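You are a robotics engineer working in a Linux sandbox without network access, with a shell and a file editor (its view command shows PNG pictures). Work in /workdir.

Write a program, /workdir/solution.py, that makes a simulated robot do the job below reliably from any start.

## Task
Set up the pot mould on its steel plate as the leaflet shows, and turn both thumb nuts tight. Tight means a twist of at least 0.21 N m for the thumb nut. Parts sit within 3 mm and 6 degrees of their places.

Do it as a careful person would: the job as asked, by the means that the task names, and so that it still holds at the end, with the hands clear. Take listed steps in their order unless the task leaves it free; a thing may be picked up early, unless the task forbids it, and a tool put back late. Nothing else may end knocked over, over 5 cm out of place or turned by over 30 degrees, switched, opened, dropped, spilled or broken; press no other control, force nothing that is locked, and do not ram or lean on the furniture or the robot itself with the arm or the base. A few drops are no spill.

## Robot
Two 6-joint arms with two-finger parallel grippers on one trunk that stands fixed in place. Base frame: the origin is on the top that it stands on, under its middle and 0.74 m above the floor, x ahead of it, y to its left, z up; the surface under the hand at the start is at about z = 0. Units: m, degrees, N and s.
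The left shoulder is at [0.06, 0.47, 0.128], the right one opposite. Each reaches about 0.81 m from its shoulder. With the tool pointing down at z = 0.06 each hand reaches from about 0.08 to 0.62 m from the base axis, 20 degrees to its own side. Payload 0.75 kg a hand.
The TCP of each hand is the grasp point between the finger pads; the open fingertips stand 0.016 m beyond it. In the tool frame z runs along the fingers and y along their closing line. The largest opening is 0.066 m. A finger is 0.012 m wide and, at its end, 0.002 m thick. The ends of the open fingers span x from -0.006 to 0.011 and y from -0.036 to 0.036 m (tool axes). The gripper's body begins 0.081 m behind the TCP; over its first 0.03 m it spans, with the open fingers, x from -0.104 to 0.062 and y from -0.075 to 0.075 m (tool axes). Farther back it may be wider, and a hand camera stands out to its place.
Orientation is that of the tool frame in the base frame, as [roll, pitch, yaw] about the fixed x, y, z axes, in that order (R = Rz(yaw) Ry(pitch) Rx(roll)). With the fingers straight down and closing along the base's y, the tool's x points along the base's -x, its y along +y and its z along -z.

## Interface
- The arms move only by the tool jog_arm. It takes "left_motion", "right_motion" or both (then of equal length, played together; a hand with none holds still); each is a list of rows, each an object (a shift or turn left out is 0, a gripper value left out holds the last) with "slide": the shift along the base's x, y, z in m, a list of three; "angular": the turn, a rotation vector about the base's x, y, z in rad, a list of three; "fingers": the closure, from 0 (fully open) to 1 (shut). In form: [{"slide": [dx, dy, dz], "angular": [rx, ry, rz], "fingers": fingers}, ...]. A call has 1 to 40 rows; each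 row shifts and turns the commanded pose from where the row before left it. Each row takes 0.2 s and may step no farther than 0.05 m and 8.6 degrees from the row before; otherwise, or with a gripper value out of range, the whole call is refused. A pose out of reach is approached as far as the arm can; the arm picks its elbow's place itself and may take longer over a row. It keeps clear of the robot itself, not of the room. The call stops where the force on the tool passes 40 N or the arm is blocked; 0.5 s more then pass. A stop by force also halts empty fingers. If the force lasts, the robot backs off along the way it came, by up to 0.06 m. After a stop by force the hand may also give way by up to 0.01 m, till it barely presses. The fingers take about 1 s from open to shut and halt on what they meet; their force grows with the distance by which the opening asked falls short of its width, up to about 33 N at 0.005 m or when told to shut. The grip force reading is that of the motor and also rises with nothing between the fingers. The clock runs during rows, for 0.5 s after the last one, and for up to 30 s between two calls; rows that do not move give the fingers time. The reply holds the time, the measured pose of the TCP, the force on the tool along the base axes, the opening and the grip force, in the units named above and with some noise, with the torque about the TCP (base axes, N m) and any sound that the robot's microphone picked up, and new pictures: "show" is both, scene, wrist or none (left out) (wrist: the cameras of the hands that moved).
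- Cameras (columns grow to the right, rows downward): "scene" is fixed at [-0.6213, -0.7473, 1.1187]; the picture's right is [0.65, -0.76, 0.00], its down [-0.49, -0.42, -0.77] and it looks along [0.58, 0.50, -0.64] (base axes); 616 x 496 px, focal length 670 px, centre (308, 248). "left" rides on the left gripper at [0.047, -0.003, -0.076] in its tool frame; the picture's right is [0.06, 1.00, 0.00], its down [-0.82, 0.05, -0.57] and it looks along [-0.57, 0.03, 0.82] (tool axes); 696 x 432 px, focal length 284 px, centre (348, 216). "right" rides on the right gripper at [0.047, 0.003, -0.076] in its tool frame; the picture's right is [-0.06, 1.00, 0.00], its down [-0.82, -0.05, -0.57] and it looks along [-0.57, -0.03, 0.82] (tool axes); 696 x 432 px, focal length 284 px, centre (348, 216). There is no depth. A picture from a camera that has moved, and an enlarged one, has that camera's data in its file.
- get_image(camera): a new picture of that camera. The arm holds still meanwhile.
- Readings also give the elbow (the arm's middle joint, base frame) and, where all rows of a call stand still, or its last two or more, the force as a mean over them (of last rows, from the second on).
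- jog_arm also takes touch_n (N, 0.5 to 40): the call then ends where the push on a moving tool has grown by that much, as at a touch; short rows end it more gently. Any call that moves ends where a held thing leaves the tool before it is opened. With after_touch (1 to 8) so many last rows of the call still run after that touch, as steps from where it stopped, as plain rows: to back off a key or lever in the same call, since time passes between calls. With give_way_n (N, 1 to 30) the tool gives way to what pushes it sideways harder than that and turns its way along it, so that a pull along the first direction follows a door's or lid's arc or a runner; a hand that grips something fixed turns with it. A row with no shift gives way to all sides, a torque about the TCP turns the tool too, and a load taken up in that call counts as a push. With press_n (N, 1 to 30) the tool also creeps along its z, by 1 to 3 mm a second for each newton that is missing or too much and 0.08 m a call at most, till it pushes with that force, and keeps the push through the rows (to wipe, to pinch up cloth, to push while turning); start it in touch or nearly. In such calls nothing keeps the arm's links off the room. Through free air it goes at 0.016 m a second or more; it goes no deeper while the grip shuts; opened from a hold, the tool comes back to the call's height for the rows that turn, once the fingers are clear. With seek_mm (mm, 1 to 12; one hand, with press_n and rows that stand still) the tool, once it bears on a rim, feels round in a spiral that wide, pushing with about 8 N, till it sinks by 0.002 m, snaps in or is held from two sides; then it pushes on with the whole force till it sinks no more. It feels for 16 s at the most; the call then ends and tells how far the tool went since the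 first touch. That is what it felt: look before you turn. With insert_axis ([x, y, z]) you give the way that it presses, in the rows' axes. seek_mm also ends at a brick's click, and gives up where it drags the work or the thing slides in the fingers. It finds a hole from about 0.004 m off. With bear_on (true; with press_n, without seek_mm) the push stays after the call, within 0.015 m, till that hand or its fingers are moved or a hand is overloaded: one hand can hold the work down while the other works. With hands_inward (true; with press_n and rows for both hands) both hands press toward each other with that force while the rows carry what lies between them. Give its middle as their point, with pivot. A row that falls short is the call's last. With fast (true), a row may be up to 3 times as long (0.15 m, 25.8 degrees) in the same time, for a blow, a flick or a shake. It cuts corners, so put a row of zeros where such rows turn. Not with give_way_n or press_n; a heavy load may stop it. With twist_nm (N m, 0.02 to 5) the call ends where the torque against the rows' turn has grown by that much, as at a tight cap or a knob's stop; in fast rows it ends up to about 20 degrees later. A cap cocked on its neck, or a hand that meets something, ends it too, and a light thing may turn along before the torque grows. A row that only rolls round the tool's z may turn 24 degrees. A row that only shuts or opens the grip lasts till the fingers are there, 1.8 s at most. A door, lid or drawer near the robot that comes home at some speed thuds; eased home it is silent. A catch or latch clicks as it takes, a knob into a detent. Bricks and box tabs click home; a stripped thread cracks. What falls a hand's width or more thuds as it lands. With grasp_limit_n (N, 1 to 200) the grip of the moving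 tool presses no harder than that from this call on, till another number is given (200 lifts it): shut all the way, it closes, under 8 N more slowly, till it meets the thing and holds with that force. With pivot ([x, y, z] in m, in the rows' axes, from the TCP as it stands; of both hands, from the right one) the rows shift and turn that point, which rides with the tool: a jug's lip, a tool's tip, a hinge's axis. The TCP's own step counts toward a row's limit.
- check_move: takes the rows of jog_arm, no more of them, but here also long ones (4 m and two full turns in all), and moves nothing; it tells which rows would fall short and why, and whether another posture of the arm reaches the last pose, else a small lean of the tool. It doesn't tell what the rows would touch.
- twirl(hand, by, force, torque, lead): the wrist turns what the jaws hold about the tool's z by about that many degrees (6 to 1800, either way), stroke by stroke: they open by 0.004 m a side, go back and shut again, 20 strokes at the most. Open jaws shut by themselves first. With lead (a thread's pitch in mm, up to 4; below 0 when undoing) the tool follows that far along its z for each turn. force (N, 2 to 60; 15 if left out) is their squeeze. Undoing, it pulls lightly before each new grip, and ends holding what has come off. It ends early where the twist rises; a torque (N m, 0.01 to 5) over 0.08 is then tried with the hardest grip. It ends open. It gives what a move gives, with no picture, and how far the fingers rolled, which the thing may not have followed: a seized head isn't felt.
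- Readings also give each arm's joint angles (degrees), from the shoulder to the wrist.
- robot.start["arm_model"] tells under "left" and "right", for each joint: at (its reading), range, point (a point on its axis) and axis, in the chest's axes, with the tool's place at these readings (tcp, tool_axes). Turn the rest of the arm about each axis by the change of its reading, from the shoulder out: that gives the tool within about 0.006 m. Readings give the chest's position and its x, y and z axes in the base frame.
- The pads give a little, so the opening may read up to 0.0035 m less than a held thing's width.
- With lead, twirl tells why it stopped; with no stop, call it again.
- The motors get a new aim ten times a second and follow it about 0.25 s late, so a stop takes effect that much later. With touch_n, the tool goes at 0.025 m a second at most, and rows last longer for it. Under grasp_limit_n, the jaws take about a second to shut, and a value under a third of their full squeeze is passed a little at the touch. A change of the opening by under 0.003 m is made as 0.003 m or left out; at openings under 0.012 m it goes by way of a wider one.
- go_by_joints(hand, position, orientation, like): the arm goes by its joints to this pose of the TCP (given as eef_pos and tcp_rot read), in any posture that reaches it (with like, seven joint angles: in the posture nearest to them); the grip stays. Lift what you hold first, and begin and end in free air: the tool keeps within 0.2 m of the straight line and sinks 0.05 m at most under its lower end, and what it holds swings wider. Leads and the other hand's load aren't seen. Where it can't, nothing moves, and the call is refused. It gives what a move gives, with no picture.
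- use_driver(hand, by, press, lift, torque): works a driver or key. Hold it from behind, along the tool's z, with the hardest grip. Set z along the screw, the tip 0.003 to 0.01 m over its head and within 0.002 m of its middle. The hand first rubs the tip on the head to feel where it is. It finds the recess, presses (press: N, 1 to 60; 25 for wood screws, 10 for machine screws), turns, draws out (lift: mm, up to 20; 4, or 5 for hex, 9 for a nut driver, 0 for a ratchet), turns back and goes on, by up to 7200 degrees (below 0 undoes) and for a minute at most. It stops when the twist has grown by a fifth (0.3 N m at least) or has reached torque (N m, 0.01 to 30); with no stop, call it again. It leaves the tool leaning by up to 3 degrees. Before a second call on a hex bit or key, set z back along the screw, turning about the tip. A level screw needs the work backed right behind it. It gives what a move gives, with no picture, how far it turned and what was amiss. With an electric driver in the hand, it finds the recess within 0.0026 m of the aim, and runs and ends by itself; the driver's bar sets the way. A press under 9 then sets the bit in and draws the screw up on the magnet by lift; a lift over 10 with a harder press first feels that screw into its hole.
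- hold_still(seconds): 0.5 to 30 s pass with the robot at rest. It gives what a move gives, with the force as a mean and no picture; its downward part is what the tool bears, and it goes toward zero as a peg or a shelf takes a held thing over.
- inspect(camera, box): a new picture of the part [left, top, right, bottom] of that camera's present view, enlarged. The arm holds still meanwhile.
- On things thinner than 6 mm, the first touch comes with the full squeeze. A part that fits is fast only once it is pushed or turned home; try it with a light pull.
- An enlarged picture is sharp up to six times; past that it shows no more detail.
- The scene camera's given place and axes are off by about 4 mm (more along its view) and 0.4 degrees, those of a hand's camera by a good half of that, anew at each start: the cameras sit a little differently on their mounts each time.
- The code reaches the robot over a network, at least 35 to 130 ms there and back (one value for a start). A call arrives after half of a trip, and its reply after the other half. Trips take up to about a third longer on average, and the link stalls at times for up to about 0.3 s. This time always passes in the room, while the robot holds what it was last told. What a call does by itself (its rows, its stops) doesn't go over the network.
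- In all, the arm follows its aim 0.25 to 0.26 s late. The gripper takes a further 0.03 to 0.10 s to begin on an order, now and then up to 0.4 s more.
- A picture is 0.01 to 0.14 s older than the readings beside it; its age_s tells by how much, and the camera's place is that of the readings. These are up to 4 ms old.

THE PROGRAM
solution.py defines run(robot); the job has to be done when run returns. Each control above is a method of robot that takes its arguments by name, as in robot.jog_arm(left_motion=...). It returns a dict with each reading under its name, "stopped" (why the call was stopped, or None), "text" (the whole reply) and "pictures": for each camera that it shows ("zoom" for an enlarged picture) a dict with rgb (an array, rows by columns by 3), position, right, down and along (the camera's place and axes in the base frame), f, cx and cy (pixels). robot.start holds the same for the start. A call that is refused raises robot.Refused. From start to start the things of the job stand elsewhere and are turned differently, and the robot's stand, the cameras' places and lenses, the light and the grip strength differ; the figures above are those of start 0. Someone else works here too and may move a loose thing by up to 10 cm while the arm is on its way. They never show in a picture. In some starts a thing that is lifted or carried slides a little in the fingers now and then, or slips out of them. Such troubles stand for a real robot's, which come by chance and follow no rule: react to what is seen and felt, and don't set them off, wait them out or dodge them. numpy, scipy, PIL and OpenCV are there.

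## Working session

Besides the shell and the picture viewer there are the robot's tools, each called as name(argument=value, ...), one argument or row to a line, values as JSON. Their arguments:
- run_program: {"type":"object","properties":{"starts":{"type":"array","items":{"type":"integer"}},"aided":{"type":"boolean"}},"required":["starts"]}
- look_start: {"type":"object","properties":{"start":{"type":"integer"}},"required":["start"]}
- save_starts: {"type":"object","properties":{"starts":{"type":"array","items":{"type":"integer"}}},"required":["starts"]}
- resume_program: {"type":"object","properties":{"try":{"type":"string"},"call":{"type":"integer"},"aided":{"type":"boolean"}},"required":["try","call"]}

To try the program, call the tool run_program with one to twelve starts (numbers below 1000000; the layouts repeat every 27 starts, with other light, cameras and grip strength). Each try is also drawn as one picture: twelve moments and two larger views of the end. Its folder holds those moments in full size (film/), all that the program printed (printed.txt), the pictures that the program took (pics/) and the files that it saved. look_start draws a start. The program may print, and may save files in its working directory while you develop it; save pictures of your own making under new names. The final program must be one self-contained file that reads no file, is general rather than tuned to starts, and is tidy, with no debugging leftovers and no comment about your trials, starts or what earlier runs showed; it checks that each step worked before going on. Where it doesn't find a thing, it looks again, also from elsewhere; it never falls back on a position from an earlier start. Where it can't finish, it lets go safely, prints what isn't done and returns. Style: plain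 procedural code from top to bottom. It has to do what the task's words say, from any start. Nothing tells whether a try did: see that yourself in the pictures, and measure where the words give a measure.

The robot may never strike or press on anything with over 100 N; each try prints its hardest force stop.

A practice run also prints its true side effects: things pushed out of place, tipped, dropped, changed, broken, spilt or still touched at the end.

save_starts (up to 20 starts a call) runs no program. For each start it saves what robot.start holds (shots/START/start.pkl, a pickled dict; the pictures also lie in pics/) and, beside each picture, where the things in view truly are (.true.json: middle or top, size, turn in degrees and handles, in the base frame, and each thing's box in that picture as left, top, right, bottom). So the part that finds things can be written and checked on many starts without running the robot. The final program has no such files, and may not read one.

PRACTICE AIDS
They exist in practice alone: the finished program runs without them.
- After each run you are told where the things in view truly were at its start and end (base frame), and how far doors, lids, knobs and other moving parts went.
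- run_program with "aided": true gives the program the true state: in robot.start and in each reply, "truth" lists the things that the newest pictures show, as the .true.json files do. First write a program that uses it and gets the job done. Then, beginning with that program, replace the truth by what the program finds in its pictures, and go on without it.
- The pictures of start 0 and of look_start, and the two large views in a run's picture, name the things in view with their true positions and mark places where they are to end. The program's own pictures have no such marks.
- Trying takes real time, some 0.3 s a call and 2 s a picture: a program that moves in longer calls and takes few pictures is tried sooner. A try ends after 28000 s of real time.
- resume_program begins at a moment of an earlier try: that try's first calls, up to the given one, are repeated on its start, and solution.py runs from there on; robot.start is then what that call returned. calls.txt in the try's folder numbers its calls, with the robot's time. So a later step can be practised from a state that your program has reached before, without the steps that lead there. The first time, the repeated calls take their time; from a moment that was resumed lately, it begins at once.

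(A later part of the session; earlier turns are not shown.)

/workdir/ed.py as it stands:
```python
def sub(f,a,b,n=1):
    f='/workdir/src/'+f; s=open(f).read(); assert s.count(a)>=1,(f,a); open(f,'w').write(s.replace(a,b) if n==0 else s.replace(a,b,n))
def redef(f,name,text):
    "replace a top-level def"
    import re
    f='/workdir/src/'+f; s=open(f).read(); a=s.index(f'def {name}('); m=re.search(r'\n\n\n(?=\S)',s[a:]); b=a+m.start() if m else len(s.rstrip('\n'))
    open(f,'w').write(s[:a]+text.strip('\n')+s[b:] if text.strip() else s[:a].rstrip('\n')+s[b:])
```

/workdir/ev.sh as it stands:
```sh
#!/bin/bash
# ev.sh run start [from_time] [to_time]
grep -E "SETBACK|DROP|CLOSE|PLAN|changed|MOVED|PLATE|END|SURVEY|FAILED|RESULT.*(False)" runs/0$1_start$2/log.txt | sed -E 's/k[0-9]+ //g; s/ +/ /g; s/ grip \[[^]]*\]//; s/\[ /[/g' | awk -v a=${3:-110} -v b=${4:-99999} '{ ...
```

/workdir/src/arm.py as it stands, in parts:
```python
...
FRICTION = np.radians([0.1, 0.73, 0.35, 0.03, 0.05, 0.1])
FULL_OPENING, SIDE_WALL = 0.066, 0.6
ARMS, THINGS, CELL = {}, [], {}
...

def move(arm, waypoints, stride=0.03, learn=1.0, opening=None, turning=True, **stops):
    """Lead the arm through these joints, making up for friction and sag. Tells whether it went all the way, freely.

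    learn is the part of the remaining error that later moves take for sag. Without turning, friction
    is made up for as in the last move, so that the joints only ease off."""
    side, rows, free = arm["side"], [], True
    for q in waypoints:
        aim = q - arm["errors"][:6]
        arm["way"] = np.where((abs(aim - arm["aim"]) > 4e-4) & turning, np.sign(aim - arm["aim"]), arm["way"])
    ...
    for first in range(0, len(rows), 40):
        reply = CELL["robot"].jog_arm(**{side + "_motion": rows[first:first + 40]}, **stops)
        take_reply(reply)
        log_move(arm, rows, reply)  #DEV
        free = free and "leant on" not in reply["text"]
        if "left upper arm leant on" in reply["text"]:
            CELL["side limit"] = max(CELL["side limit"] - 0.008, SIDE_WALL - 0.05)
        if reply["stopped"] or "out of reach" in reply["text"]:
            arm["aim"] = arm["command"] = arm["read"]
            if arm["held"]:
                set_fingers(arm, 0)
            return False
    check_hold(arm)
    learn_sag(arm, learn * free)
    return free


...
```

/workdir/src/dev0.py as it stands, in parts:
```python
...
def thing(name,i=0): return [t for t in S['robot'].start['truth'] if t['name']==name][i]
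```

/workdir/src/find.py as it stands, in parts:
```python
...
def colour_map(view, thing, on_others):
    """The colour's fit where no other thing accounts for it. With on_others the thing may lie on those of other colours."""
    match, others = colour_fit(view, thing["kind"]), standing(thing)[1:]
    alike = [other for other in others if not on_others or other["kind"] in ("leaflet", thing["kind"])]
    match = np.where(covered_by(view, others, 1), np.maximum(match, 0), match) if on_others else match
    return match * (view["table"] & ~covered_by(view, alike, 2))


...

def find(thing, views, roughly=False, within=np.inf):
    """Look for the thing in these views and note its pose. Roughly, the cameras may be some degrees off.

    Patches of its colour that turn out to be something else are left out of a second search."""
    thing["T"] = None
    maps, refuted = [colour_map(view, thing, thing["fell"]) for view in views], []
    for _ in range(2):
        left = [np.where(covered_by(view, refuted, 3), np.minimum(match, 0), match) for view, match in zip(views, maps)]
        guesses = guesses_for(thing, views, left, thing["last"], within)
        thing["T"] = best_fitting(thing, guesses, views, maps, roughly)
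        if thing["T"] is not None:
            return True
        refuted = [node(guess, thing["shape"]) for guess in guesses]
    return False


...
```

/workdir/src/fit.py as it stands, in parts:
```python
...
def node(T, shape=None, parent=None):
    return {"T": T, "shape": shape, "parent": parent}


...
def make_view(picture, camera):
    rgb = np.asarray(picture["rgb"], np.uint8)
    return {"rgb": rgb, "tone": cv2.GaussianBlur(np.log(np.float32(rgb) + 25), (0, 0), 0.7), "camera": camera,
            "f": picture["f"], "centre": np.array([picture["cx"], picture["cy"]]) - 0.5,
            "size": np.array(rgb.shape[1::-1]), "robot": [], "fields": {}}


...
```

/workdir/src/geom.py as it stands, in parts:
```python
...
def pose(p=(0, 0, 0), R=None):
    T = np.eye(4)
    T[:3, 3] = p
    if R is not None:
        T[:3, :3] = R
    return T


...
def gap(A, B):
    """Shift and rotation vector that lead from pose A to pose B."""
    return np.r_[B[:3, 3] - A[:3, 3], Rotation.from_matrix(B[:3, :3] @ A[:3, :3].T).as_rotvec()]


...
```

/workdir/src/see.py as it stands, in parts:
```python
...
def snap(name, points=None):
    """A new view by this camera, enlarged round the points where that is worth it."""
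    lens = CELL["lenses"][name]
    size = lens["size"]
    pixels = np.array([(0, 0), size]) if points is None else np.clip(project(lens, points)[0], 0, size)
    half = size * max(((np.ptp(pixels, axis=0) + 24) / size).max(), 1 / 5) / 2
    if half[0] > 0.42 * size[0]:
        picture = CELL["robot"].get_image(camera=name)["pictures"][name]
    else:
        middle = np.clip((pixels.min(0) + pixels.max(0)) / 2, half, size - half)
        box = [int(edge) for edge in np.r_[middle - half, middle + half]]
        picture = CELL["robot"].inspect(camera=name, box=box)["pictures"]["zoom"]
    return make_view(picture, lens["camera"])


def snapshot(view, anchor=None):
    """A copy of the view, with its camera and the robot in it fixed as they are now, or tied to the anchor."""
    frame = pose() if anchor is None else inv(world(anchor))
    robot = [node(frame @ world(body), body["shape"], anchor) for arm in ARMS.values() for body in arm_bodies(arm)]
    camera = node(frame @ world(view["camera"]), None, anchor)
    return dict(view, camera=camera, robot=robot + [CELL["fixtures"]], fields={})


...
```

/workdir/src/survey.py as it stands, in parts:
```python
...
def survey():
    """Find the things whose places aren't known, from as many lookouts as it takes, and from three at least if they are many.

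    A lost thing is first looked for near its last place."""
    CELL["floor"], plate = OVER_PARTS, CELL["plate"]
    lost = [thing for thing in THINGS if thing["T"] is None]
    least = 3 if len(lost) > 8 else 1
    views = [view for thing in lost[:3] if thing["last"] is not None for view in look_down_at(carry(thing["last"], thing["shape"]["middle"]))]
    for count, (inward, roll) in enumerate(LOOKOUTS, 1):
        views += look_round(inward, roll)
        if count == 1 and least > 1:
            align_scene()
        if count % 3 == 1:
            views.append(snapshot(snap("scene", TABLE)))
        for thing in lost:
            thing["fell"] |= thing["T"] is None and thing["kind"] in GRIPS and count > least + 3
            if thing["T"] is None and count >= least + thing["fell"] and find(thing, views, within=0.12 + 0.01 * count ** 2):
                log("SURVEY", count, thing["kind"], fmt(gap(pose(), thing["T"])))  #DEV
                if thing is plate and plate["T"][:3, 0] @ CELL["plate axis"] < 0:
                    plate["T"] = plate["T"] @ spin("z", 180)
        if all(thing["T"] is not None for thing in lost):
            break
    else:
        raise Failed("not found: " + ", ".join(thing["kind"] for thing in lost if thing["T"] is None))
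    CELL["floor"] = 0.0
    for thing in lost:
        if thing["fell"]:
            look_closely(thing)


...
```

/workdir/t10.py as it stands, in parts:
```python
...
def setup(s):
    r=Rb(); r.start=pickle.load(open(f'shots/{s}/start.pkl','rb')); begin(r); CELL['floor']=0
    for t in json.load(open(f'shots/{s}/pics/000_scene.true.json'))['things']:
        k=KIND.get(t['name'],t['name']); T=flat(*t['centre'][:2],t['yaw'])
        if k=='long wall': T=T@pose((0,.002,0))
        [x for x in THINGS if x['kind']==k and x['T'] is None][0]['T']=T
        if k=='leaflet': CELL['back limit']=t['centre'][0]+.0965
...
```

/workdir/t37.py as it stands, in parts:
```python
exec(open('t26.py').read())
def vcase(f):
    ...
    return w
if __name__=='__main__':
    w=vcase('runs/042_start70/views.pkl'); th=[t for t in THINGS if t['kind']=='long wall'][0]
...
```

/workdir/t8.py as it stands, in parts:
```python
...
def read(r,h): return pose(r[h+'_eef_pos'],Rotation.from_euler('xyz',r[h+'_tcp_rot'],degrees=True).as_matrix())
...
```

View /workdir/v/a.png

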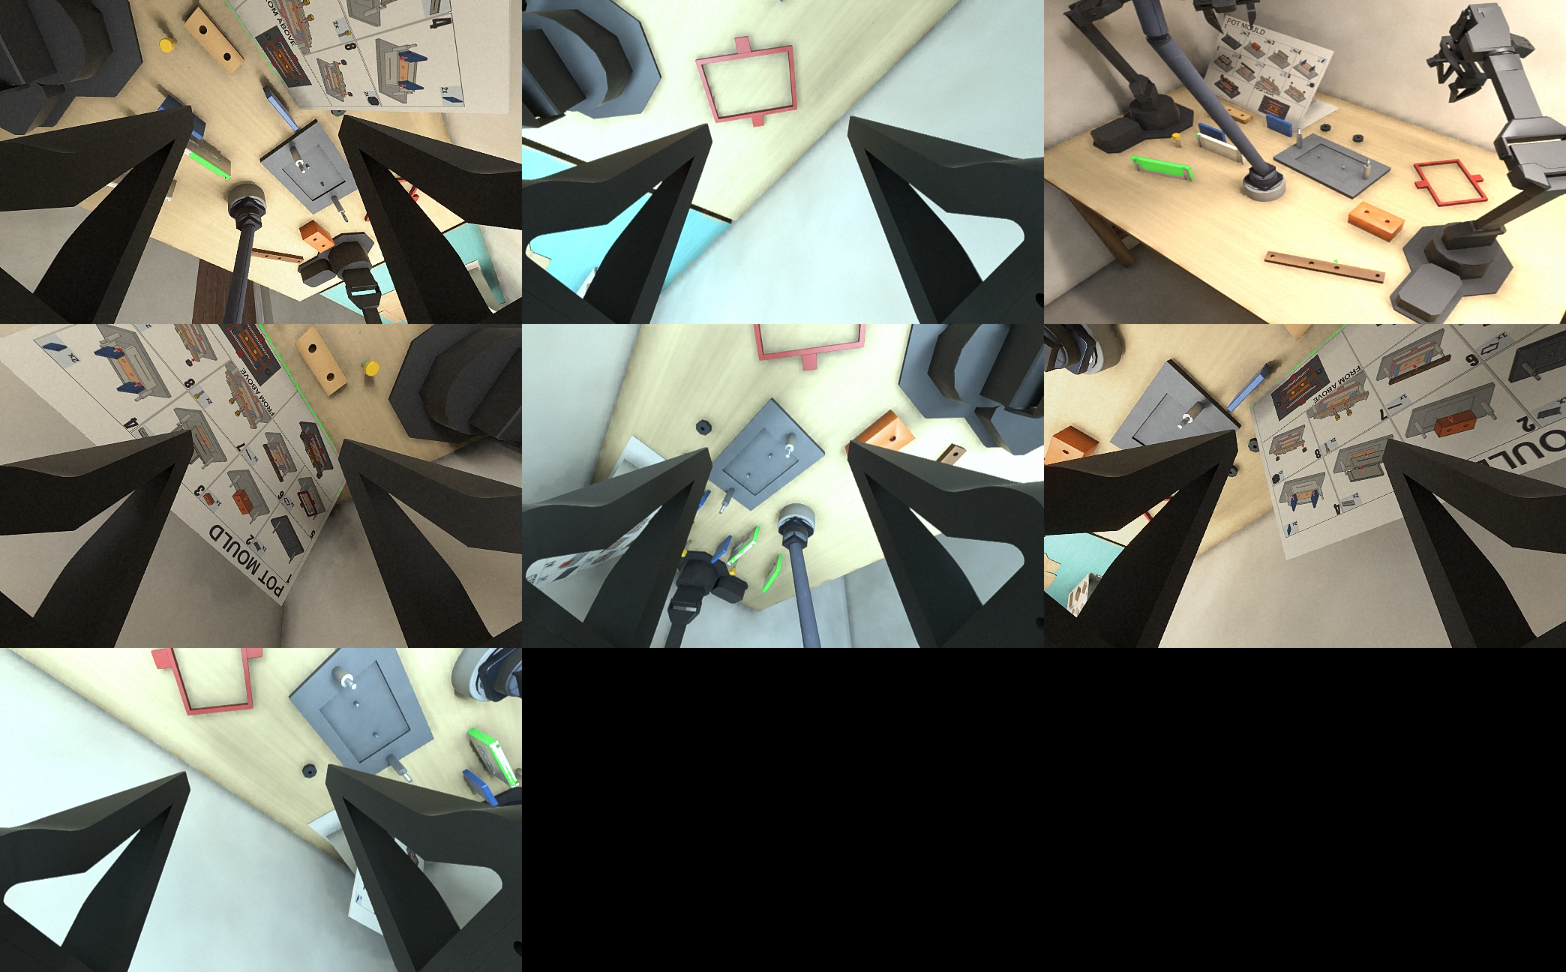

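```bash
cd /workdir && python3 - <<'E'
from ed import *
sub('find.py','''    alike = [other for other in others if not on_others or other["kind"] in ("leaflet", thing["kind"])]
''','''    alike = [other for other in others if not on_others or other["kind"] == thing["kind"]]
    alike += [node(pose((x, 0, 0)) @ other["T"], other["shape"]) for other in others if other["kind"] == "leaflet" for x in (0, -0.012)]
''')
E
./build.sh dev; python3 t37.py | grep -v "likely\|\] .*\]$" | tail -3 | cut -c1-150; cat > t40.py <<'E'
import sys
src=sys.argv[1]
exec(open('t10.py').read().replace("exec(open('t26.py').read())","exec(open('t26.py').read().replace('solution.py',src).replace('LOG=sys.stdout',\"LOG=open('/dev/null','w')\"))").split("if __name__")[0])
res={}
for s in range(27):
    setup(s); st=CELL['robot'].start
    truth={id(t):t['T'] for t in THINGS}
    for t in THINGS[2:]: t['T']=None
    v=snapshot(make_view(st['pictures']['scene'],CELL['lenses']['scene']['camera']))
    for t in THINGS[2:]:
        ok=find(t,[v]); same=[truth[id(u)] for u in THINGS if u['kind']==t['kind'] and truth[id(u)] is not None]
        good=ok and same and min(np.linalg.norm(gap(T,t['T'])[:2]) for T in same)<0.03
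        r=res.setdefault(t['kind'],[0,0,0]); r[0 if good else 2 if ok else 1]+=1
        if ok and not good: print(s,'FALSE',t['kind'],t['T'][:2,3].round(3))
print(res)
E
(cd src_bak6; cat head.py geom.py fit.py shapes.py kin.py arm.py room.py plan.py see.py find.py survey.py job.py dev.py > ../old.py); python3 t40.py old.py > o1.txt & python3 t40.py solution.py > o2.txt; wait; cat o1.txt o2.txt
```

```text
(0.048, 0.192, 0.04) [ -51   92 -152] 
True  48.7 190.8  -0.0 /  0.0   0.0  93.7 1.741028070449829
True -107.9 239.3   0.0 /  0.0  -0.0 110.6 0.7031915187835693
3 FALSE holder [0.403 0.309]
12 FALSE end wall [0.257 0.346]
14 FALSE holder [0.456 0.326]
15 FALSE holder [ 0.08  -0.138]
21 FALSE nut [0.68  0.561]
22 FALSE end wall [0.225 0.217]
22 FALSE end wall [0.287 0.363]
22 FALSE holder [0.436 0.314]
22 FALSE nut [ 0.493 -0.069]
23 FALSE long wall [0.283 0.509]
{'collar': [23, 4, 0], 'core': [23, 4, 0], 'end wall': [42, 9, 3], 'bar': [27, 0, 0], 'holder': [13, 10, 4], 'long wall': [40, 13, 1], 'pin': [37, 17, 0], 'nut': [22, 30, 2]}
3 FALSE collar [ 0.297 -0.278]
4 FALSE long wall [0.514 0.093]
9 FALSE holder [0.392 0.335]
14 FALSE holder [0.456 0.325]
14 FALSE pin [0.219 0.348]
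14 FALSE nut [0.395 0.353]
15 FALSE holder [ 0.1   -0.139]
16 FALSE nut [0.053 0.271]
16 FALSE nut [0.024 0.572]
21 FALSE nut [-0.114 -0.056]
22 FALSE end wall [0.245 0.259]
22 FALSE end wall [0.226 0.215]
22 FALSE holder [0.438 0.311]
22 FALSE long wall [0.105 0.348]
22 FALSE long wall [0.348 0.28 ]
22 FALSE nut [ 0.493 -0.069]
{'collar': [25, 1, 1], 'core': [23, 4, 0], 'end wall': [42, 10, 2], 'bar': [27, 0, 0], 'holder': [11, 12, 4], 'long wall': [45, 6, 3], 'pin': [38, 15, 1], 'nut': [25, 24, 5]}
```

```bash
cd /workdir && python3 - <<'E'
from ed import *
sub('find.py','def find(thing, views, roughly=False, within=np.inf):','def find(thing, views, roughly=False, within=np.inf, searches=1):')
sub('find.py','are left out of a second search."""','are left out of further searches."""')
sub('find.py','''    for _ in range(2):
        left =''','''    for _ in range(searches):
        left =''')
sub('find.py','''        refuted = [node(guess''','''        refuted += [node(guess''')
sub('survey.py','''            if thing["T"] is None and count >= least + thing["fell"] and find(thing, views, within=0.12 + 0.01 * count ** 2):
''','''            within, searches = 0.12 + 0.01 * count ** 2, 1 + (count > least + 1)
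            if thing["T"] is None and count >= least + thing["fell"] and find(thing, views, False, within, searches):
''')
sub('arm.py','''            arm["aim"] = arm["command"] = arm["read"]
            if arm["held"]:''','''            for halted in ARMS.values():
                halted.update(aim=halted["read"], command=halted["read"], bias=USUAL_SAG)
            if arm["held"]:''')
sub('arm.py','''FULL_OPENING, SIDE_WALL =''','''USUAL_SAG = np.radians([0, -0.7, 0, 0, -0.8, 0])
FULL_OPENING, SIDE_WALL =''')
E
grep -a '!!' runs/039_start69/log.txt | cut -c1-260 | head -8; grep -ah '!!' runs/03[59]*/log.txt | sed 's/^[^[]*\[[0-9]*\][^[]*//; s/\] \[.*//; s/[0-9.]\+/N/g' | sort | uniq -c | sort -rn | head -20 | cut -c1-250
```

```text
[1182]   !! left 65 ['stopped in row 21 (left hand): the torque grew by the amount asked; the commanded pose is now the measured one'] [57.6, 31.1, 0.0, 67.2, 1.2, 81.6, -144.3]
[1715]   !! right 65 ['stopped in row 3 (right hand): the torque grew by the amount asked; the commanded pose is now the measured one'] [44.0, 19.6, 0.0, 86.6, -1.3, 73.2, -141.9]
    164 ['right hand out of reach, approached as far as the arm can: row N (row N: joint N at its end (N is at the shoulder); short by N m and N degrees)']
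    104 ['stopped in row N (right hand): the force on the tool passed its limit at N N (the readings are from after the stop); the commanded pose is now the measured one'
     72 ['right hand out of reach, approached as far as the arm can: row N (row N: joint N, N at its end (N is at the shoulder); short by N m and N degrees)']
     19 ['right hand out of reach, approached as far as the arm can: row N (row N: joint N at its end (N is at the shoulder); short by N m and N degrees)', 'stopped in row N (right hand): the force on the tool passed its limit at N N (the readings ar
     16 ["right hand out of reach, approached as far as the arm can: row N (row N: the arm would meet the robot's body; short by N m and N degrees)"
      8 ['stopped in row N (right hand): the torque grew by the amount asked; the commanded pose is now the measured one']
      6 ['stopped in row N (left hand): the torque grew by the amount asked; the commanded pose is now the measured one']
      5 ['stopped in row N (right hand): the torque grew by the amount asked; the commanded pose is now the measured one'
      5 ['stopped in row N (left hand): the torque grew by the amount asked; the commanded pose is now the measured one'
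      5 ['right hand out of reach, approached as far as the arm can: row N (row N: joint N at its end (N is at the shoulder); short by N m and N degrees)'
      5 ["right hand out of reach, approached as far as the arm can: row N (row N: the arm would meet the robot's body; short by N m and N degrees)", 'stopped in row N (right hand): the force on the tool passed its limit at N N (the readings are from
      3 ["right hand out of reach, approached as far as the arm can: row N (row N: the arm would meet the robot's body; short by N m and N degrees)"]
      2 ['stopped in row N (right hand): the held thing left the tool; the commanded pose is now the measured one'
      2 ["left hand out of reach, approached as far as the arm can: row N (row N: the arm would meet the robot's body; short by N m and N degrees)"
      1 ['stopped in row N (right hand): the held thing left the tool; the commanded pose is now the measured one']
      1 ['stopped in row N (left hand): the held thing left the tool; the commanded pose is now the measured one']
      1 ['stopped in row N (left hand): the force on the tool passed its limit at N N (the readings are from after the stop) (hand on the other arm); the commanded pose is now the measured one'
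      1 ['right hand out of reach, approached as far as the arm can: row N (row N: the arm is stretched; short by N m and N degrees)']
      1 ['heard: thud']
      1 ['heard: thud'
```

```bash
cd /workdir && python3 - <<'E'
from ed import *
sub('arm.py','''            for halted in ARMS.values():
                halted.update(aim=halted["read"], command=halted["read"], bias=USUAL_SAG)
''','''            arm["aim"] = arm["command"] = arm["read"]
            if not stops:
                start_afresh()
''')
sub('arm.py','''def move(arm, waypoints''','''def start_afresh():
    """Go on from where the arms are, after a halt that may have pushed either off its command."""
    for arm in ARMS.values():
        arm.update(aim=arm["read"], command=arm["read"], bias=USUAL_SAG)


def move(arm, waypoints''')
E
grep -a "out of reach" runs/03[59]*/log.txt | grep -v start75 | sed 's/:.*\[\([0-9]*\)\] *!!/ \1/' | cut -c1-210 | awk '{k=$1; c[k]++; if (c[k]<=2) print} END {for (k in c) print k, c[k]}'
```

```text
runs/035_start62/log.txt 420 right 52 ['right hand out of reach, approached as far as the arm can: row 30 (row 30: the arm is stretched; short by 0.009 m and 1.0 degrees)']
runs/035_start62/log.txt 425 right 31 ['right hand out of reach, approached as far as the arm can: row 16 (row 16: joint 5 at its end (1 is at the shoulder); short by 0.028 m and 6.0 degrees)']
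runs/035_start67/log.txt 434 right 6 ["right hand out of reach, approached as far as the arm can: row 4 (row 4: the arm would meet the robot's body; short by 0.005 m and 0.0 degrees)"]
runs/035_start67/log.txt 454 right 6 ["right hand out of reach, approached as far as the arm can: row 5 (row 5: the arm would meet the robot's body; short by 0.004 m and 0.0 degrees)"]
runs/039_start73/log.txt 426 left 2 ["left hand out of reach, approached as far as the arm can: row 1 (row 1: the arm would meet the robot's body; short by 0.004 m and 0.0 degrees)"] [87.5, 27.3, 0.0, 84.0, -0.
runs/039_start73/log.txt 428 left 2 ["left hand out of reach, approached as far as the arm can: row 1 (row 1: the arm would meet the robot's body; short by 0.007 m and 1.0 degrees)"] [87.5, 27.2, 0.0, 84.0, -0.
runs/039_start76/log.txt 632 right 5 ["right hand out of reach, approached as far as the arm can: row 4 (row 4: the arm would meet the robot's body; short by 0.004 m and 0.0 degrees)"] [85.2, 31.6, 0.0, 84.2, -
runs/039_start76/log.txt 1
runs/039_start73/log.txt 2
runs/035_start62/log.txt 237
runs/035_start67/log.txt 3
```

```bash
cd /workdir && grep -a -B7 -A7 '^\[426\] *!!' runs/039_start73/log.txt | cut -c1-200; grep -a -B3 -A5 '^\[632\] *!!' runs/039_start76/log.txt | cut -c1-200; grep -a "PLAN" runs/039_start73/log.txt | cut -c1-150 | sed -n 3,6p; W=150 ./ev.sh 39 72 | grep -v "SURVEY [34] " | head -40
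```

```text
[411]   lifted 0.009   0.7   0.8  -8.0 /  0.2   0.6  -0.3
[411]    route left [array([-29.,  12.,  96.,  -0.,  72.,  59.]), array([-62.,  19.,  74.,  -9.,  75.,  35.]), array([-86.,  24.,  77.,   0.,  79.,   4.])]
[417]   work end wall   0.1   0.0   1.4 /  0.0   0.2   0.0 hand   0.6   0.1   1.1 /  0.1  -0.1   0.2 [0.9  0.88] [] [484.] []
k69 k70 [423]    settle  -0.6  -0.0   0.1 / -0.2   0.2   0.2 miss 0.38
[423]   work end wall   0.0   0.0   0.1 /  0.0   0.0   0.0 hand  -0.3  -0.1  -0.3 /  0.2  -0.1  -0.1 [0.88 0.88] [] [500.] []
k71 k72 [423]   line up   0.1  -1.0  -0.3 / -0.1   0.0   0.1 miss 0.41
[425]    lower -0.9 lag 0.1  -0.8   0.1   1.4 /  0.0   0.1   0.1 [-0.9, -9.0, 12.2]
[426]   !! left 2 ["left hand out of reach, approached as far as the arm can: row 1 (row 1: the arm would meet the robot's body; short by 0.004 m and 0.0 degrees)"] [87.5, 27.3, 0.0, 84.0, -0.6, 65.1,
[427]    lower -5.4 lag 0.6  -0.6  -0.0   5.9 / -0.1   0.1   0.1 [-1.7, -8.2, 12.8]
[428]   !! left 2 ["left hand out of reach, approached as far as the arm can: row 1 (row 1: the arm would meet the robot's body; short by 0.007 m and 1.0 degrees)"] [87.5, 27.2, 0.0, 84.0, -0.6, 65.0,
[429]   work end wall   0.2   0.0   0.0 /  0.0   0.2   0.1 hand  -0.0  -0.0   0.1 /  0.0   0.1   0.0 [0.87 0.87] [] [498.] []
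k73 k74 [429]   held at   0.1  -0.7   0.5 / -0.2   0.1   0.1
[436]   work end wall   0.4   0.3   0.0 /  0.0  -0.0  -0.0 hand   0.3   0.8  -0.3 / -0.1   0.0  -0.0 [0.9  0.91] [] [542.] []
k75 k76 [436]   RESULT end wall True True  -0.2  -0.2   0.0 /  0.0   0.0   0.0 
[436] CK 234
[619]   look bar  -0.2   0.9   0.1 /  0.0   0.0   0.1 hand  -0.0   0.0  -2.0 / -0.1  -0.0  -0.0 0.99 239.0
k115 [627]    settle   1.2  -1.1  -1.2 /  0.1   0.1  -0.3 miss 1.69
[630]    settle  -0.4  -0.4  -0.7 /  0.4   0.0   0.4 miss 0.74
[632]   !! right 5 ["right hand out of reach, approached as far as the arm can: row 4 (row 4: the arm would meet the robot's body; short by 0.004 m and 0.0 degrees)"] [85.2, 31.6, 0.0, 84.2, -3.9, 63.
[632]   at grip False  -0.9  -0.7   2.1 /  0.2   0.0   0.3
[632]   gripped 0.0422  -0.9  -0.7   2.1 /  0.2   0.0   0.3
[636] CK 345
[636] PLAN bar right seated tilt 10 cost 0.3 grip [ 0.  0. 14.] [0.113 0.003 0.   ] [ 0.275 -0.017  0.072] [ 0. -0.  1.]
[640]     guess 0   0.5  -0.1   0.1 /  0.0   0.0  -0.1 0.96 232.0
[243] PLAN long wall left seated tilt 28 cost 2.0 grip [ 0.  0. 50.] [0.26  0.298 0.   ] [ 0.434 -0.019  0.01 ] [ 0. -0.  1.]
[316] PLAN end wall left seated tilt 10 cost 0.3 grip [ 0.  0. 54.] [0.354 0.261 0.   ] [0.397 0.053 0.01 ] [0. 0. 1.]
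[375] PLAN end wall left transfer tilt 0 cost 2.9 grip [ 0.  0. 54.] [ 0.412  0.274 -0.   ] [ 0.09 -0.    0.  ] [0. 0. 1.]
[436] PLAN end wall right seated tilt 10 cost 0.3 grip [ 0.  0. 54.] [0.09 0.   0.  ] [ 0.38  -0.078  0.01 ] [-0. -0.  1.]
[133] SURVEY 6 long wall 224.3 25.8 0.0 / 0.0 -0.0 84.8
[133] PLAN core right seated tilt 0 cost 0.2 [0.176 -0.236 -0. ] [0.336 -0.056 0.01 ] [-0. 0. 1.]
[190] PLAN long wall right seated tilt 0 cost 0.1 [0.224 0.026 0. ] [0.382 -0.057 0.01 ] [-0. 0. 1.]
[319] PLAN long wall left seated tilt 10 cost 0.9 [0.252 0.25 0. ] [0.29 -0.055 0.01 ] [0. -0. 1.]
[404] PLAN end wall left seated tilt 10 cost 0.4 [0.399 0.148 -0. ] [0.337 0.01 0.01 ] [-0. -0. 1.]
[492] PLAN end wall left transfer tilt 0 cost 2.9 [0.341 0.291 -0. ] [0.09 -0. 0. ] [0. 0. 1.]
[539] PLAN end wall right seated tilt 0 cost 0.7 [0.09 -0.001 0. ] [0.335 -0.121 0.01 ] [0. 0. 1.]
[577] DROP end wall [0.34 -0.123 0.107]
[615] SURVEY 2 end wall 355.0 -126.7 7.3 / -1.1 -115.6 -135.6
[641] CLOSE end wall 0.85 [343. -123. 54.] [-1. 0. -0.] 
[641] PLAN end wall right seated tilt 36 cost 4.6 [0.374 -0.123 0.054] [0.335 -0.121 0.01 ] [-0. -0. 1.]
[685] SETBACK a long wall has fallen over
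[690] PLAN set down end wall [0.068 0.052 0.044] [-1. -0. -0.]
[777] SURVEY 2 end wall 336.6 9.3 11.4 / 0.7 0.1 -1.2
[777] SURVEY 2 long wall 400.0 -59.0 19.6 / 76.9 75.5 64.5
[808] CLOSE end wall 0.81 [336. 10. 42.] [-0. -0.01 1. ] 
[836] CLOSE long wall 0.81 [433. -60. 13.] [-0. 0.94 -0.33] 
[836] PLAN end wall left transfer tilt 10 cost 5.7 [0.336 0.01 0.011] [0.3 0.12 0. ] [0. 0. 1.]
[893] PLAN long wall right transfer tilt 90 cost 13.8 [0.405 -0.059 0.026] [0.151 -0.122 0.078] [-1. 0. 0.]
[965] RESULT long wall True False 0.7 0.5 -3.8 / 2.8 0.3 0.4 
[965] PLAN long wall right seated tilt 36 cost 2.6 [0.155 -0.123 0.078] [0.382 -0.057 0.01 ] [-0. 0. 1.]
[1010] changed -0.0 -1.2 8.0 / -1.4 0.0 0.0 True
[1026] PLAN end wall left seated tilt 10 cost 0.2 [0.3 0.118 0. ] [0.337 0.01 0.01 ] [-0. -0. 1.]
[1084] PLAN end wall right seated tilt 36 cost 3.1 [0.067 0.054 0.044] [0.335 -0.122 0.01 ] [-0. -0. 1.]
[1147] PLAN collar right seated tilt 0 cost 0.6 [0.455 -0.338 -0. ] [0.336 -0.056 0.039] [-0. 0. 1.]
[1212] PLATE -1.8 0.7 0.0 / 0.0 -0.0 -0.2 0.56 0.58
[1212] PLAN bar right seated tilt 0 cost 0.1 [0.165 0.046 -0. ] [0.336 -0.056 0.072] [0. -0. 1.]
[1242] PLATE -0.5 1.1 0.0 / -0.0 -0.0 -0.1 0.55 0.53
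[1265] PLATE -0.9 0.8 0.0 / -0.0 -0.0 -0.1 0.49 0.48
[1288] PLATE -0.3 0.5 0.0 / -0.0 -0.0 0.0 0.47 0.46
[1292] PLATE -0.3 0.6 0.0 / -0.0 -0.0 -0.0 0.51 0.51
[1295] PLATE 0.3 0.3 -0.0 / -0.0 0.0 0.2 0.53 0.53
[1312] PLATE 0.4 -0.2 -0.0 / -0.0 0.0 0.1 0.55 0.55
[1312] PLAN pin left seated tilt 20 cost 0.7 [0.467 0.091 -0. ] [0.336 -0.03 0.043] [-0. -0. 1.]
[1374] PLAN pin left seated tilt 28 cost 1.3 [0.346 0.18 -0. ] [0.335 -0.082 0.043] [0. -0. 1.]
[1461] PLAN nut left seated tilt 0 cost 0.0 [0.308 0.374 -0. ] [0.338 0.052 0.094] [0. 0. 1.]
[1521] PLAN tighten left 0 320 645
[1916] PLAN nut right seated tilt 20 cost 0.7 [0.525 -0.092 -0. ] [0.334 -0.164 0.094] [-0. 0. 1.]
[1987] PLAN tighten right 0 65 390
[2385] END real 1583 cpu 262
```

```bash
cd /workdir && ./build.sh dev && wc -l solution.py src/*.py | tail -40 && cat build.sh && ls runs | tail -12
```

```text
  2325 solution.py
    19 src/aid.py
   200 src/arm.py
    54 src/dev.py
    34 src/dev0.py
    19 src/e1.py
    27 src/e10.py
    20 src/e11.py
    21 src/e12.py
    31 src/e13.py
    26 src/e14.py
     2 src/e15.py
    15 src/e16.py
    17 src/e17.py
     7 src/e18.py
     6 src/e19.py
    17 src/e2.py
    31 src/e3.py
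    22 src/e4.py
    32 src/e5.py
     6 src/e6.py
    33 src/e7.py
    21 src/e8.py
     9 src/e9.py
   273 src/find.py
   199 src/fit.py
   141 src/geom.py
    11 src/head.py
   560 src/job.py
    36 src/kin.py
   188 src/plan.py
   168 src/room.py
   243 src/see.py
    89 src/shapes.py
   163 src/survey.py
  5065 total
#!/bin/bash
# build.sh dev|final|eN [runs/NNN_startS call]
cd /workdir/src
ALL="head.py geom.py fit.py shapes.py kin.py arm.py room.py plan.py see.py find.py survey.py job.py"
case $1 in
 dev) cat $ALL dev.py > ../solution.py;;
 final) python3 - $ALL > ../solution.py <<'P'
import sys
print("\n\n\n".join("".join(l for l in open(f) if not l.rstrip().endswith("#DEV")).strip("\n") for f in sys.argv[1:]))
P
 ;;
 *) cat $ALL dev.py $1.py > ../solution.py;;
esac
[ -n "$2" ] && echo "RESUME=('$2',$3)" >> ../solution.py
python3 -m py_compile ../solution.py
038_start2
039_start69
039_start70
039_start71
039_start72
039_start73
039_start74
039_start75
039_start76
040_start75
041_start75
042_start70
```

```bash
cd /workdir && cat src/arm.py src/room.py
```

```text
# ---------------------------------------------------------------- the arms' state and plain moves
# An arm's "q" are its true joints: those that it reads plus the errors found by sight. Its "trim"
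# is what the last look showed the hand to be off from there.

FRICTION = np.radians([0.1, 0.73, 0.35, 0.03, 0.05, 0.1])
USUAL_SAG = np.radians([0, -0.7, 0, 0, -0.8, 0])
FULL_OPENING, SIDE_WALL = 0.066, 0.6
ARMS, THINGS, CELL = {}, [], {}


class Failed(Exception):
    """A step didn't work."""


def read_pose(reply, side):
    angles = Rotation.from_euler("xyz", reply[side + "_tcp_rot"], degrees=True)
    return pose(reply[side + "_eef_pos"], angles.as_matrix())


def new_arm(side, start):
    hand, read = node(pose(), HAND_SHAPE), read_pose(start, side)
    mount = inv(read) @ camera_pose(start["pictures"][side])
    joints = joints_for(side, read)
    arm = {"side": side, "hand": hand, "given mount": mount, "camera": node(mount, None, hand),
           "fingers": {s: node(pose(), FINGERS[s], hand) for s in FINGERS}, "held": None,
           "opening": FULL_OPENING, "errors": np.zeros(12), "trim": pose(),
           "read": joints, "command": joints, "aim": joints, "way": np.ones(6), "bias": np.zeros(6)}
    update_arm(arm, read)
    return arm


def other_arm(arm):
    return ARMS["right" if arm["side"] == "left" else "left"]


def true_pose(side, read, errors):
    return tool_pose(side, read + errors[:6]) @ nudged(pose(), errors[6:])


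def update_arm(arm, read=None):
    joints = None if read is None else joints_for(arm["side"], read)
    if joints is not None:
        arm["read"] = joints
    arm["q"] = arm["read"] + arm["errors"][:6]
    arm["hand"]["T"] = arm["trim"] @ true_pose(arm["side"], arm["read"], arm["errors"])
    for s, finger in arm["fingers"].items():
        finger["T"] = pose((0, s * arm["opening"] / 2, 0))


def keep_trim(arm):
    """Go on from the pose at which the hand was just seen."""
    arm["trim"] = arm["hand"]["T"] @ inv(true_pose(arm["side"], arm["read"], arm["errors"]))


def joints_to(arm, T):
    """The true joints that bring the hand to this pose."""
    q = joints_for(arm["side"], inv(arm["trim"]) @ T @ inv(nudged(pose(), arm["errors"][6:])))
    if q is None:
        raise Failed("a pose is out of reach")
    return q


def take_reply(reply):
    for side, arm in ARMS.items():
        arm["opening"] = reply[side + "_gripper_width"]
        update_arm(arm, read_pose(reply, side))
        arm["twist"] = read_pose(reply, side)[:3, 2] @ reply[side + "_torque"]
    CELL["time"] = reply["time_s"]  #DEV
    CELL["reply"] = reply  #DEV


def forget(thing):
    """Give up the thing's pose, and note where it was last."""
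    thing.update(last=world(thing) if known(thing) else thing["last"], T=None, parent=None, doubted=False, tight=False)


def check_hold(arm):
    part = arm["held"]
    if part and arm["opening"] < 0.003:
        log("DROP", part["kind"], world(part)[:3, 3].round(3))  #DEV
        arm["held"], part["fell"] = None, True
        forget(part)
        raise Failed(f"the {part['kind']} has slipped out of the fingers")


def rows_between(side, a, b, stride):
    count = 1
    while True:
        poses = [tool_pose(side, a + (b - a) * k / count) for k in range(count + 1)]
        steps = np.array([gap(A, B) for A, B in zip(poses, poses[1:])])
        excess = max(np.linalg.norm(steps[:, :3], axis=1).max() / stride,
                     np.linalg.norm(steps[:, 3:], axis=1).max() / min(0.14, 0.03 + 5 * stride))
        if excess <= 1:
            return [{"slide": step[:3].tolist(), "angular": step[3:].tolist()} for step in steps]
        count = max(count + 1, int(count * excess))


def start_afresh():
    """Go on from where the arms are, after a halt that may have pushed either off its command."""
    for arm in ARMS.values():
        arm.update(aim=arm["read"], command=arm["read"], bias=USUAL_SAG)


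def move(arm, waypoints, stride=0.03, learn=1.0, opening=None, turning=True, **stops):
    """Lead the arm through these joints, making up for friction and sag. Tells whether it went all the way, freely.

    learn is the part of the remaining error that later moves take for sag. Without turning, friction
    is made up for as in the last move, so that the joints only ease off."""
    side, rows, free = arm["side"], [], True
    for q in waypoints:
        aim = q - arm["errors"][:6]
        arm["way"] = np.where((abs(aim - arm["aim"]) > 4e-4) & turning, np.sign(aim - arm["aim"]), arm["way"])
        command = aim + arm["bias"] + FRICTION * arm["way"]
        rows += rows_between(side, arm["command"], command, stride)
        arm["aim"], arm["command"] = aim, command
    if opening is not None:
        rows[0]["fingers"] = float(np.clip(1 - opening / FULL_OPENING, 0, 1))
    rows.append({})
    for first in range(0, len(rows), 40):
        reply = CELL["robot"].jog_arm(**{side + "_motion": rows[first:first + 40]}, **stops)
        take_reply(reply)
        log_move(arm, rows, reply)  #DEV
        free = free and "leant on" not in reply["text"]
        if "left upper arm leant on" in reply["text"]:
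            CELL["side limit"] = max(CELL["side limit"] - 0.008, SIDE_WALL - 0.05)
        if reply["stopped"] or "out of reach" in reply["text"]:
            arm["aim"] = arm["command"] = arm["read"]
            if not stops:
                start_afresh()
            if arm["held"]:
                set_fingers(arm, 0)
            return False
    check_hold(arm)
    learn_sag(arm, learn * free)
    return free


def learn_sag(arm, share):
    arm["bias"] = arm["bias"] + share * np.clip(arm["aim"] - arm["read"], -0.04, 0.04)


def aimed_pose(arm):
    return arm["trim"] @ true_pose(arm["side"], arm["aim"], arm["errors"])


def slide(arm, goal, stride=0.01, learn=0.0):
    """Move the hand in a straight line."""
    start = aimed_pose(arm)
    d = gap(start, goal)
    count = int(max(np.linalg.norm(d[:3]), 0.15 * np.linalg.norm(d[3:])) / stride) + 1
    shares = np.r_[0.25, 1:count + 1] / count
    return move(arm, [joints_to(arm, nudged(start, d * share)) for share in shares], 2 * stride, learn)


def gauge(place, along, across):
    """The matrix that gives a sideways miss in units of what is allowed (mm) along and across the place."""
    return spin("z", -yaw_of(place))[:2, :2] / MM / [[along], [across]]


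def sideways_miss(arm, goal, points, allowed):
    """How far these points of the tool frame lie beside their places at the goal, by this gauge."""
    return np.linalg.norm((carry(arm["hand"]["T"], points) - carry(goal, points))[:, :2] @ allowed.T, axis=1).max()


def settle(arm, goal, points, allowed):
    """Come down on the goal with every joint sliding, again and again, till the points are over their places.

    Tells whether the arm could move freely."""
    q, above = joints_to(arm, goal), joints_to(arm, lifted(goal, 0.01))
    run_up = above - np.where(q >= above - 4e-4, 1, -1) * np.radians(0.55)
    for attempt in range(10):
        if attempt:
            learn_sag(arm, max(1 / attempt, 0.3))
        if not move(arm, [run_up, run_up, above, above, (above + q) / 2, q], 0.008, 0.0):
            return False
        miss = max(sideways_miss(arm, goal, points, allowed), abs(gap(arm["hand"]["T"], goal)[2]) / 0.0025)
        log("   settle", fmt(gap(goal, arm["hand"]["T"])), f"miss {miss:.2f}")  #DEV
        if miss < 1 + 0.1 * attempt:
            break
    return True


def dip(arm, goal):
    """Go on to the goal in a straight line, so briskly that the joints don't stick."""
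    start = aimed_pose(arm)
    d = gap(start, goal)
    count = max(round(np.linalg.norm(d[:3]) / 0.0048), 1)
    return move(arm, [joints_to(arm, nudged(start, d * k / count)) for k in range(1, count + 1)], 0.01, 0.0)


def ease_off(arm):
    """Stop pushing on what the hand bears against."""
    move(arm, [joints_to(arm, lifted(arm["hand"]["T"], -0.002))], learn=0.0, turning=False)


def set_fingers(arm, opening):
    row = {"fingers": float(np.clip(1 - opening / FULL_OPENING, 0, 1))}
    take_reply(CELL["robot"].jog_arm(**{arm["side"] + "_motion": [row, {}, {}]}))
    log_move(arm, [row], CELL["reply"])  #DEV
    check_hold(arm)
# ---------------------------------------------------------------- keeping clear
# The moving arm is covered by balls (x, y, z, radius), which are tried against the shapes.

LOWEST_JOINTS = np.radians([-165, -90, 42, -115, 14, -166])
HIGHEST_JOINTS = np.radians([165, 63, 160, 115, 119, 166])
LEVERS = np.array([0.55, 0.55, 0.45, 0.22, 0.28, 0.13])
TRAVEL_ROOM = 0.016


def balls(xs, ys, zs, radius):
    return np.array([(x, y, z, radius) for x in xs for y in ys for z in zs], float) * MM


UPPER_ARM_BALLS = np.r_[balls([0], [-30, 30], [160, 205, 250, 297], 27), balls([58], [-30, 30], [297], 27)]
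FOREARM_BALLS = balls([0], [0], [50, 100, 150, 200, 250, 300], 50)
HAND_BALLS = np.r_[balls([-20, 20], [-58, -20, 20, 58], [-97, -120], 21), balls([0], [0], [-160], 48),
                   balls([-58, -84], [-7, 7], [-99, -127], 25), balls([47], [0], [-90], 21)]
FINGER_BALLS = MM * np.array([(x, y, 15 - d, 1) for d in (0, 7, 14, 22, 31, 42, 56, 75)
                              for x in np.linspace(max(min(-5, -0.39 * d), -30), min(10 + 0.26 * d, 32), 3)
                              for y in (1, min(1 + 0.38 * d, 27))])


def moved_balls(T, some):
    return np.c_[carry(T, some[:, :3]), some[:, 3]]


def gripper_balls(opening):
    finger = FINGER_BALLS + (0, opening / 2, 0, 0)
    return np.r_[HAND_BALLS, finger, finger * (1, -1, 1, 1)]


def load_balls(shape, in_hand):
    points = np.r_[shape["corners"][::2], shape["points"][::8]]
    return moved_balls(in_hand, np.c_[points, np.zeros(len(points))])


def arm_bodies(arm, q=None):
    """The arm's shapes with its load, as it stands or at these joints."""
    frames = joint_frames(arm["side"], arm["q"] if q is None else q)
    bodies = [arm["hand"], *arm["fingers"].values()] + ([arm["held"]] if arm["held"] else [])
    if q is not None:
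        bodies = [node(frames[6] @ inv(arm["hand"]["T"]) @ world(body), body["shape"]) for body in bodies]
    return bodies + [node(frames[1], UPPER_ARM_SHAPE), node(frames[2], FOREARM_SHAPE)]


def standing(*but):
    """The fixtures and all known things that no hand holds."""
    left_out = [arm["held"] for arm in ARMS.values()] + list(but)
    return [CELL["fixtures"]] + [t for t in THINGS if known(t) and not any(t is u for u in left_out)]


def room_between(some, bodies):
    """The least distance of the balls from the bodies, up to 5 cm."""
    least = 0.05
    for body in bodies:
        shape = body["shape"]
        p = carry(inv(world(body)), some[:, :3])
        near = np.linalg.norm(p - shape["middle"], axis=1) - some[:, 3] < shape["radius"] + least
        if near.any():
            depth = p[near] @ shape["planes"][:, :3].T + shape["planes"][:, 3]
            least = min(least, (np.maximum.reduceat(depth, shape["firsts"], 1).min(1) - some[near, 3]).min())
    return least


def rooms_at(side, q, tool_balls, bodies, spare=0.0):
    """How far the arm keeps from the bodies (less the spare), the table, the room's walls, its waist's axis and itself."""
    frames = joint_frames(side, q)
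    upper, tool = moved_balls(frames[1], UPPER_ARM_BALLS), moved_balls(frames[6], tool_balls)
    some = np.r_[upper, moved_balls(frames[2], FOREARM_BALLS), tool]
    table = (some[:, 2] - some[:, 3])[len(upper):] - CELL["floor"]
    walls = np.minimum(CELL["side limit"] - some[:, 1], CELL["back limit"] - some[:, 0]) - some[:, 3]
    wrist_ahead = (frames[3][:2, 3] - SHOULDER[side][:2]) @ frames[0][:2, 0]
    itself = min(room_between(tool, [node(frames[1], UPPER_ARM_SHAPE)]), room_between(tool[tool[:, 3] > 0], [GUARD]))
    return np.array([room_between(some, bodies) - spare, 3 * table.min(), walls.min() + TRAVEL_ROOM, wrist_ahead - 0.075, itself])


def room_at(side, q, tool_balls, bodies, spare=0.0):
    return rooms_at(side, q, tool_balls, bodies, spare).min()


def reachable(side, T):
    """The joints for this tool pose if they are well within their ranges, else None."""
    q = joints_for(side, T)
    return q if q is not None and (q > LOWEST_JOINTS).all() and (q < HIGHEST_JOINTS).all() else None


def carried_balls(arm):
    held = arm["held"]
    some = gripper_balls(arm["opening"])
    return some if held is None else np.r_[some, load_balls(held["shape"], held["T"])]


def route(arm, goal):
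    """Joints to pass through on a clear way to the goal, or None."""
    side, start, some = arm["side"], arm["q"], carried_balls(arm)
    bodies = standing() + arm_bodies(other_arm(arm))
    at_start, at_goal = (rooms_at(side, q, some, bodies) - 0.003 for q in (start, goal))

    def length(*stops):
        return np.linalg.norm(np.diff(stops, axis=0) * LEVERS, axis=1).sum()

    def clear(q):
        near_ends = np.minimum(at_start + 0.15 * length(q, start), at_goal + 0.15 * length(q, goal))
        return (rooms_at(side, q, some, bodies) >= np.minimum(near_ends, TRAVEL_ROOM)).all()

    def open_between(a, b):
        shares = np.linspace(0, 1, int(length(a, b) / 0.014) + 2)
        return all(clear(a + (b - a) * share) for k in range(4) for share in shares[(2 + k) % 4::4])

    if at_goal.min() < -0.003:
        return None
    if open_between(start, goal):
        return [goal]
    random = np.random.default_rng(0)
    vias = start + random.uniform(-0.1, 1.1, (260, 1)) * (goal - start)
    vias += random.normal(size=(260, 6)) * random.uniform(0.1, 0.7, (260, 1)) + (0, -0.1, -0.15, 0, 0, 0)
    from_start, to_goal = [], []
    for via in sorted(np.clip(vias, LOWEST_JOINTS, HIGHEST_JOINTS), key=lambda q: length(start, q, goal)):
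        if not clear(via):
            continue
        leaves, arrives = open_between(start, via), open_between(via, goal)
        if leaves and arrives:
            return [via, goal]
        from_start += [via] * leaves
        to_goal += [via] * arrives
    pairs = sorted(((a, b) for a in from_start for b in to_goal), key=lambda pair: length(start, *pair, goal))
    return next(([a, b, goal] for a, b in pairs[:150] if open_between(a, b)), None)


def eased(a, b):
    return [a + (b - a) * t * t * (3 - 2 * t) for t in np.linspace(0, 1, 8)[1:]]


def travel(arm, goal, opening=None):
    """Go to these joints by a clear way. Tells whether the arm got there."""
    arm["trim"] = pose()
    update_arm(arm)
    for stride in (0.03, 0.01, 0.01):
        stops = route(arm, goal)
        if stops is None:
            log("  no route", arm["side"], np.degrees(arm["q"]).round(), np.degrees(goal).round())  #DEV
            return False
        log("   route", arm["side"], [np.degrees(q).round() for q in [arm["q"]] + stops]) if len(stops) > 1 else None  #DEV
        if move(arm, [q for a, b in zip([arm["q"]] + stops, stops) for q in eased(a, b)], stride, opening=opening):
            return True
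    return False


def raised(arm, inward, shoulder=-18, elbow=85, bend=105, roll=0):
    """The joints of a posture high over the table, swung inward by this many degrees."""
    return np.radians([-inward if arm["side"] == "left" else inward, shoulder, elbow, 0, bend, roll])


def make_way(arm, bodies):
    """Take the arm to a resting posture clear of these bodies."""
    for angles in itertools.product((15, 0, 35, -20), (-18, -5, -35), (85, 65, 105), (105, 70)):
        q = raised(arm, *angles)
        if room_at(arm["side"], q, carried_balls(arm), standing() + bodies, 0.025) >= TRAVEL_ROOM and travel(arm, q):
            return
    raise Failed(f"the {arm['side']} arm finds no clear way")


def reach(arm, goal, opening=None):
    """Go to these joints, if need be after the other arm has made way."""
    if not travel(arm, goal, opening):
        make_way(other_arm(arm), [body for q in np.linspace(arm["q"], goal, 4) for body in arm_bodies(arm, q)])
        if not travel(arm, goal, opening):
            raise Failed(f"the {arm['side']} arm finds no clear way")
```

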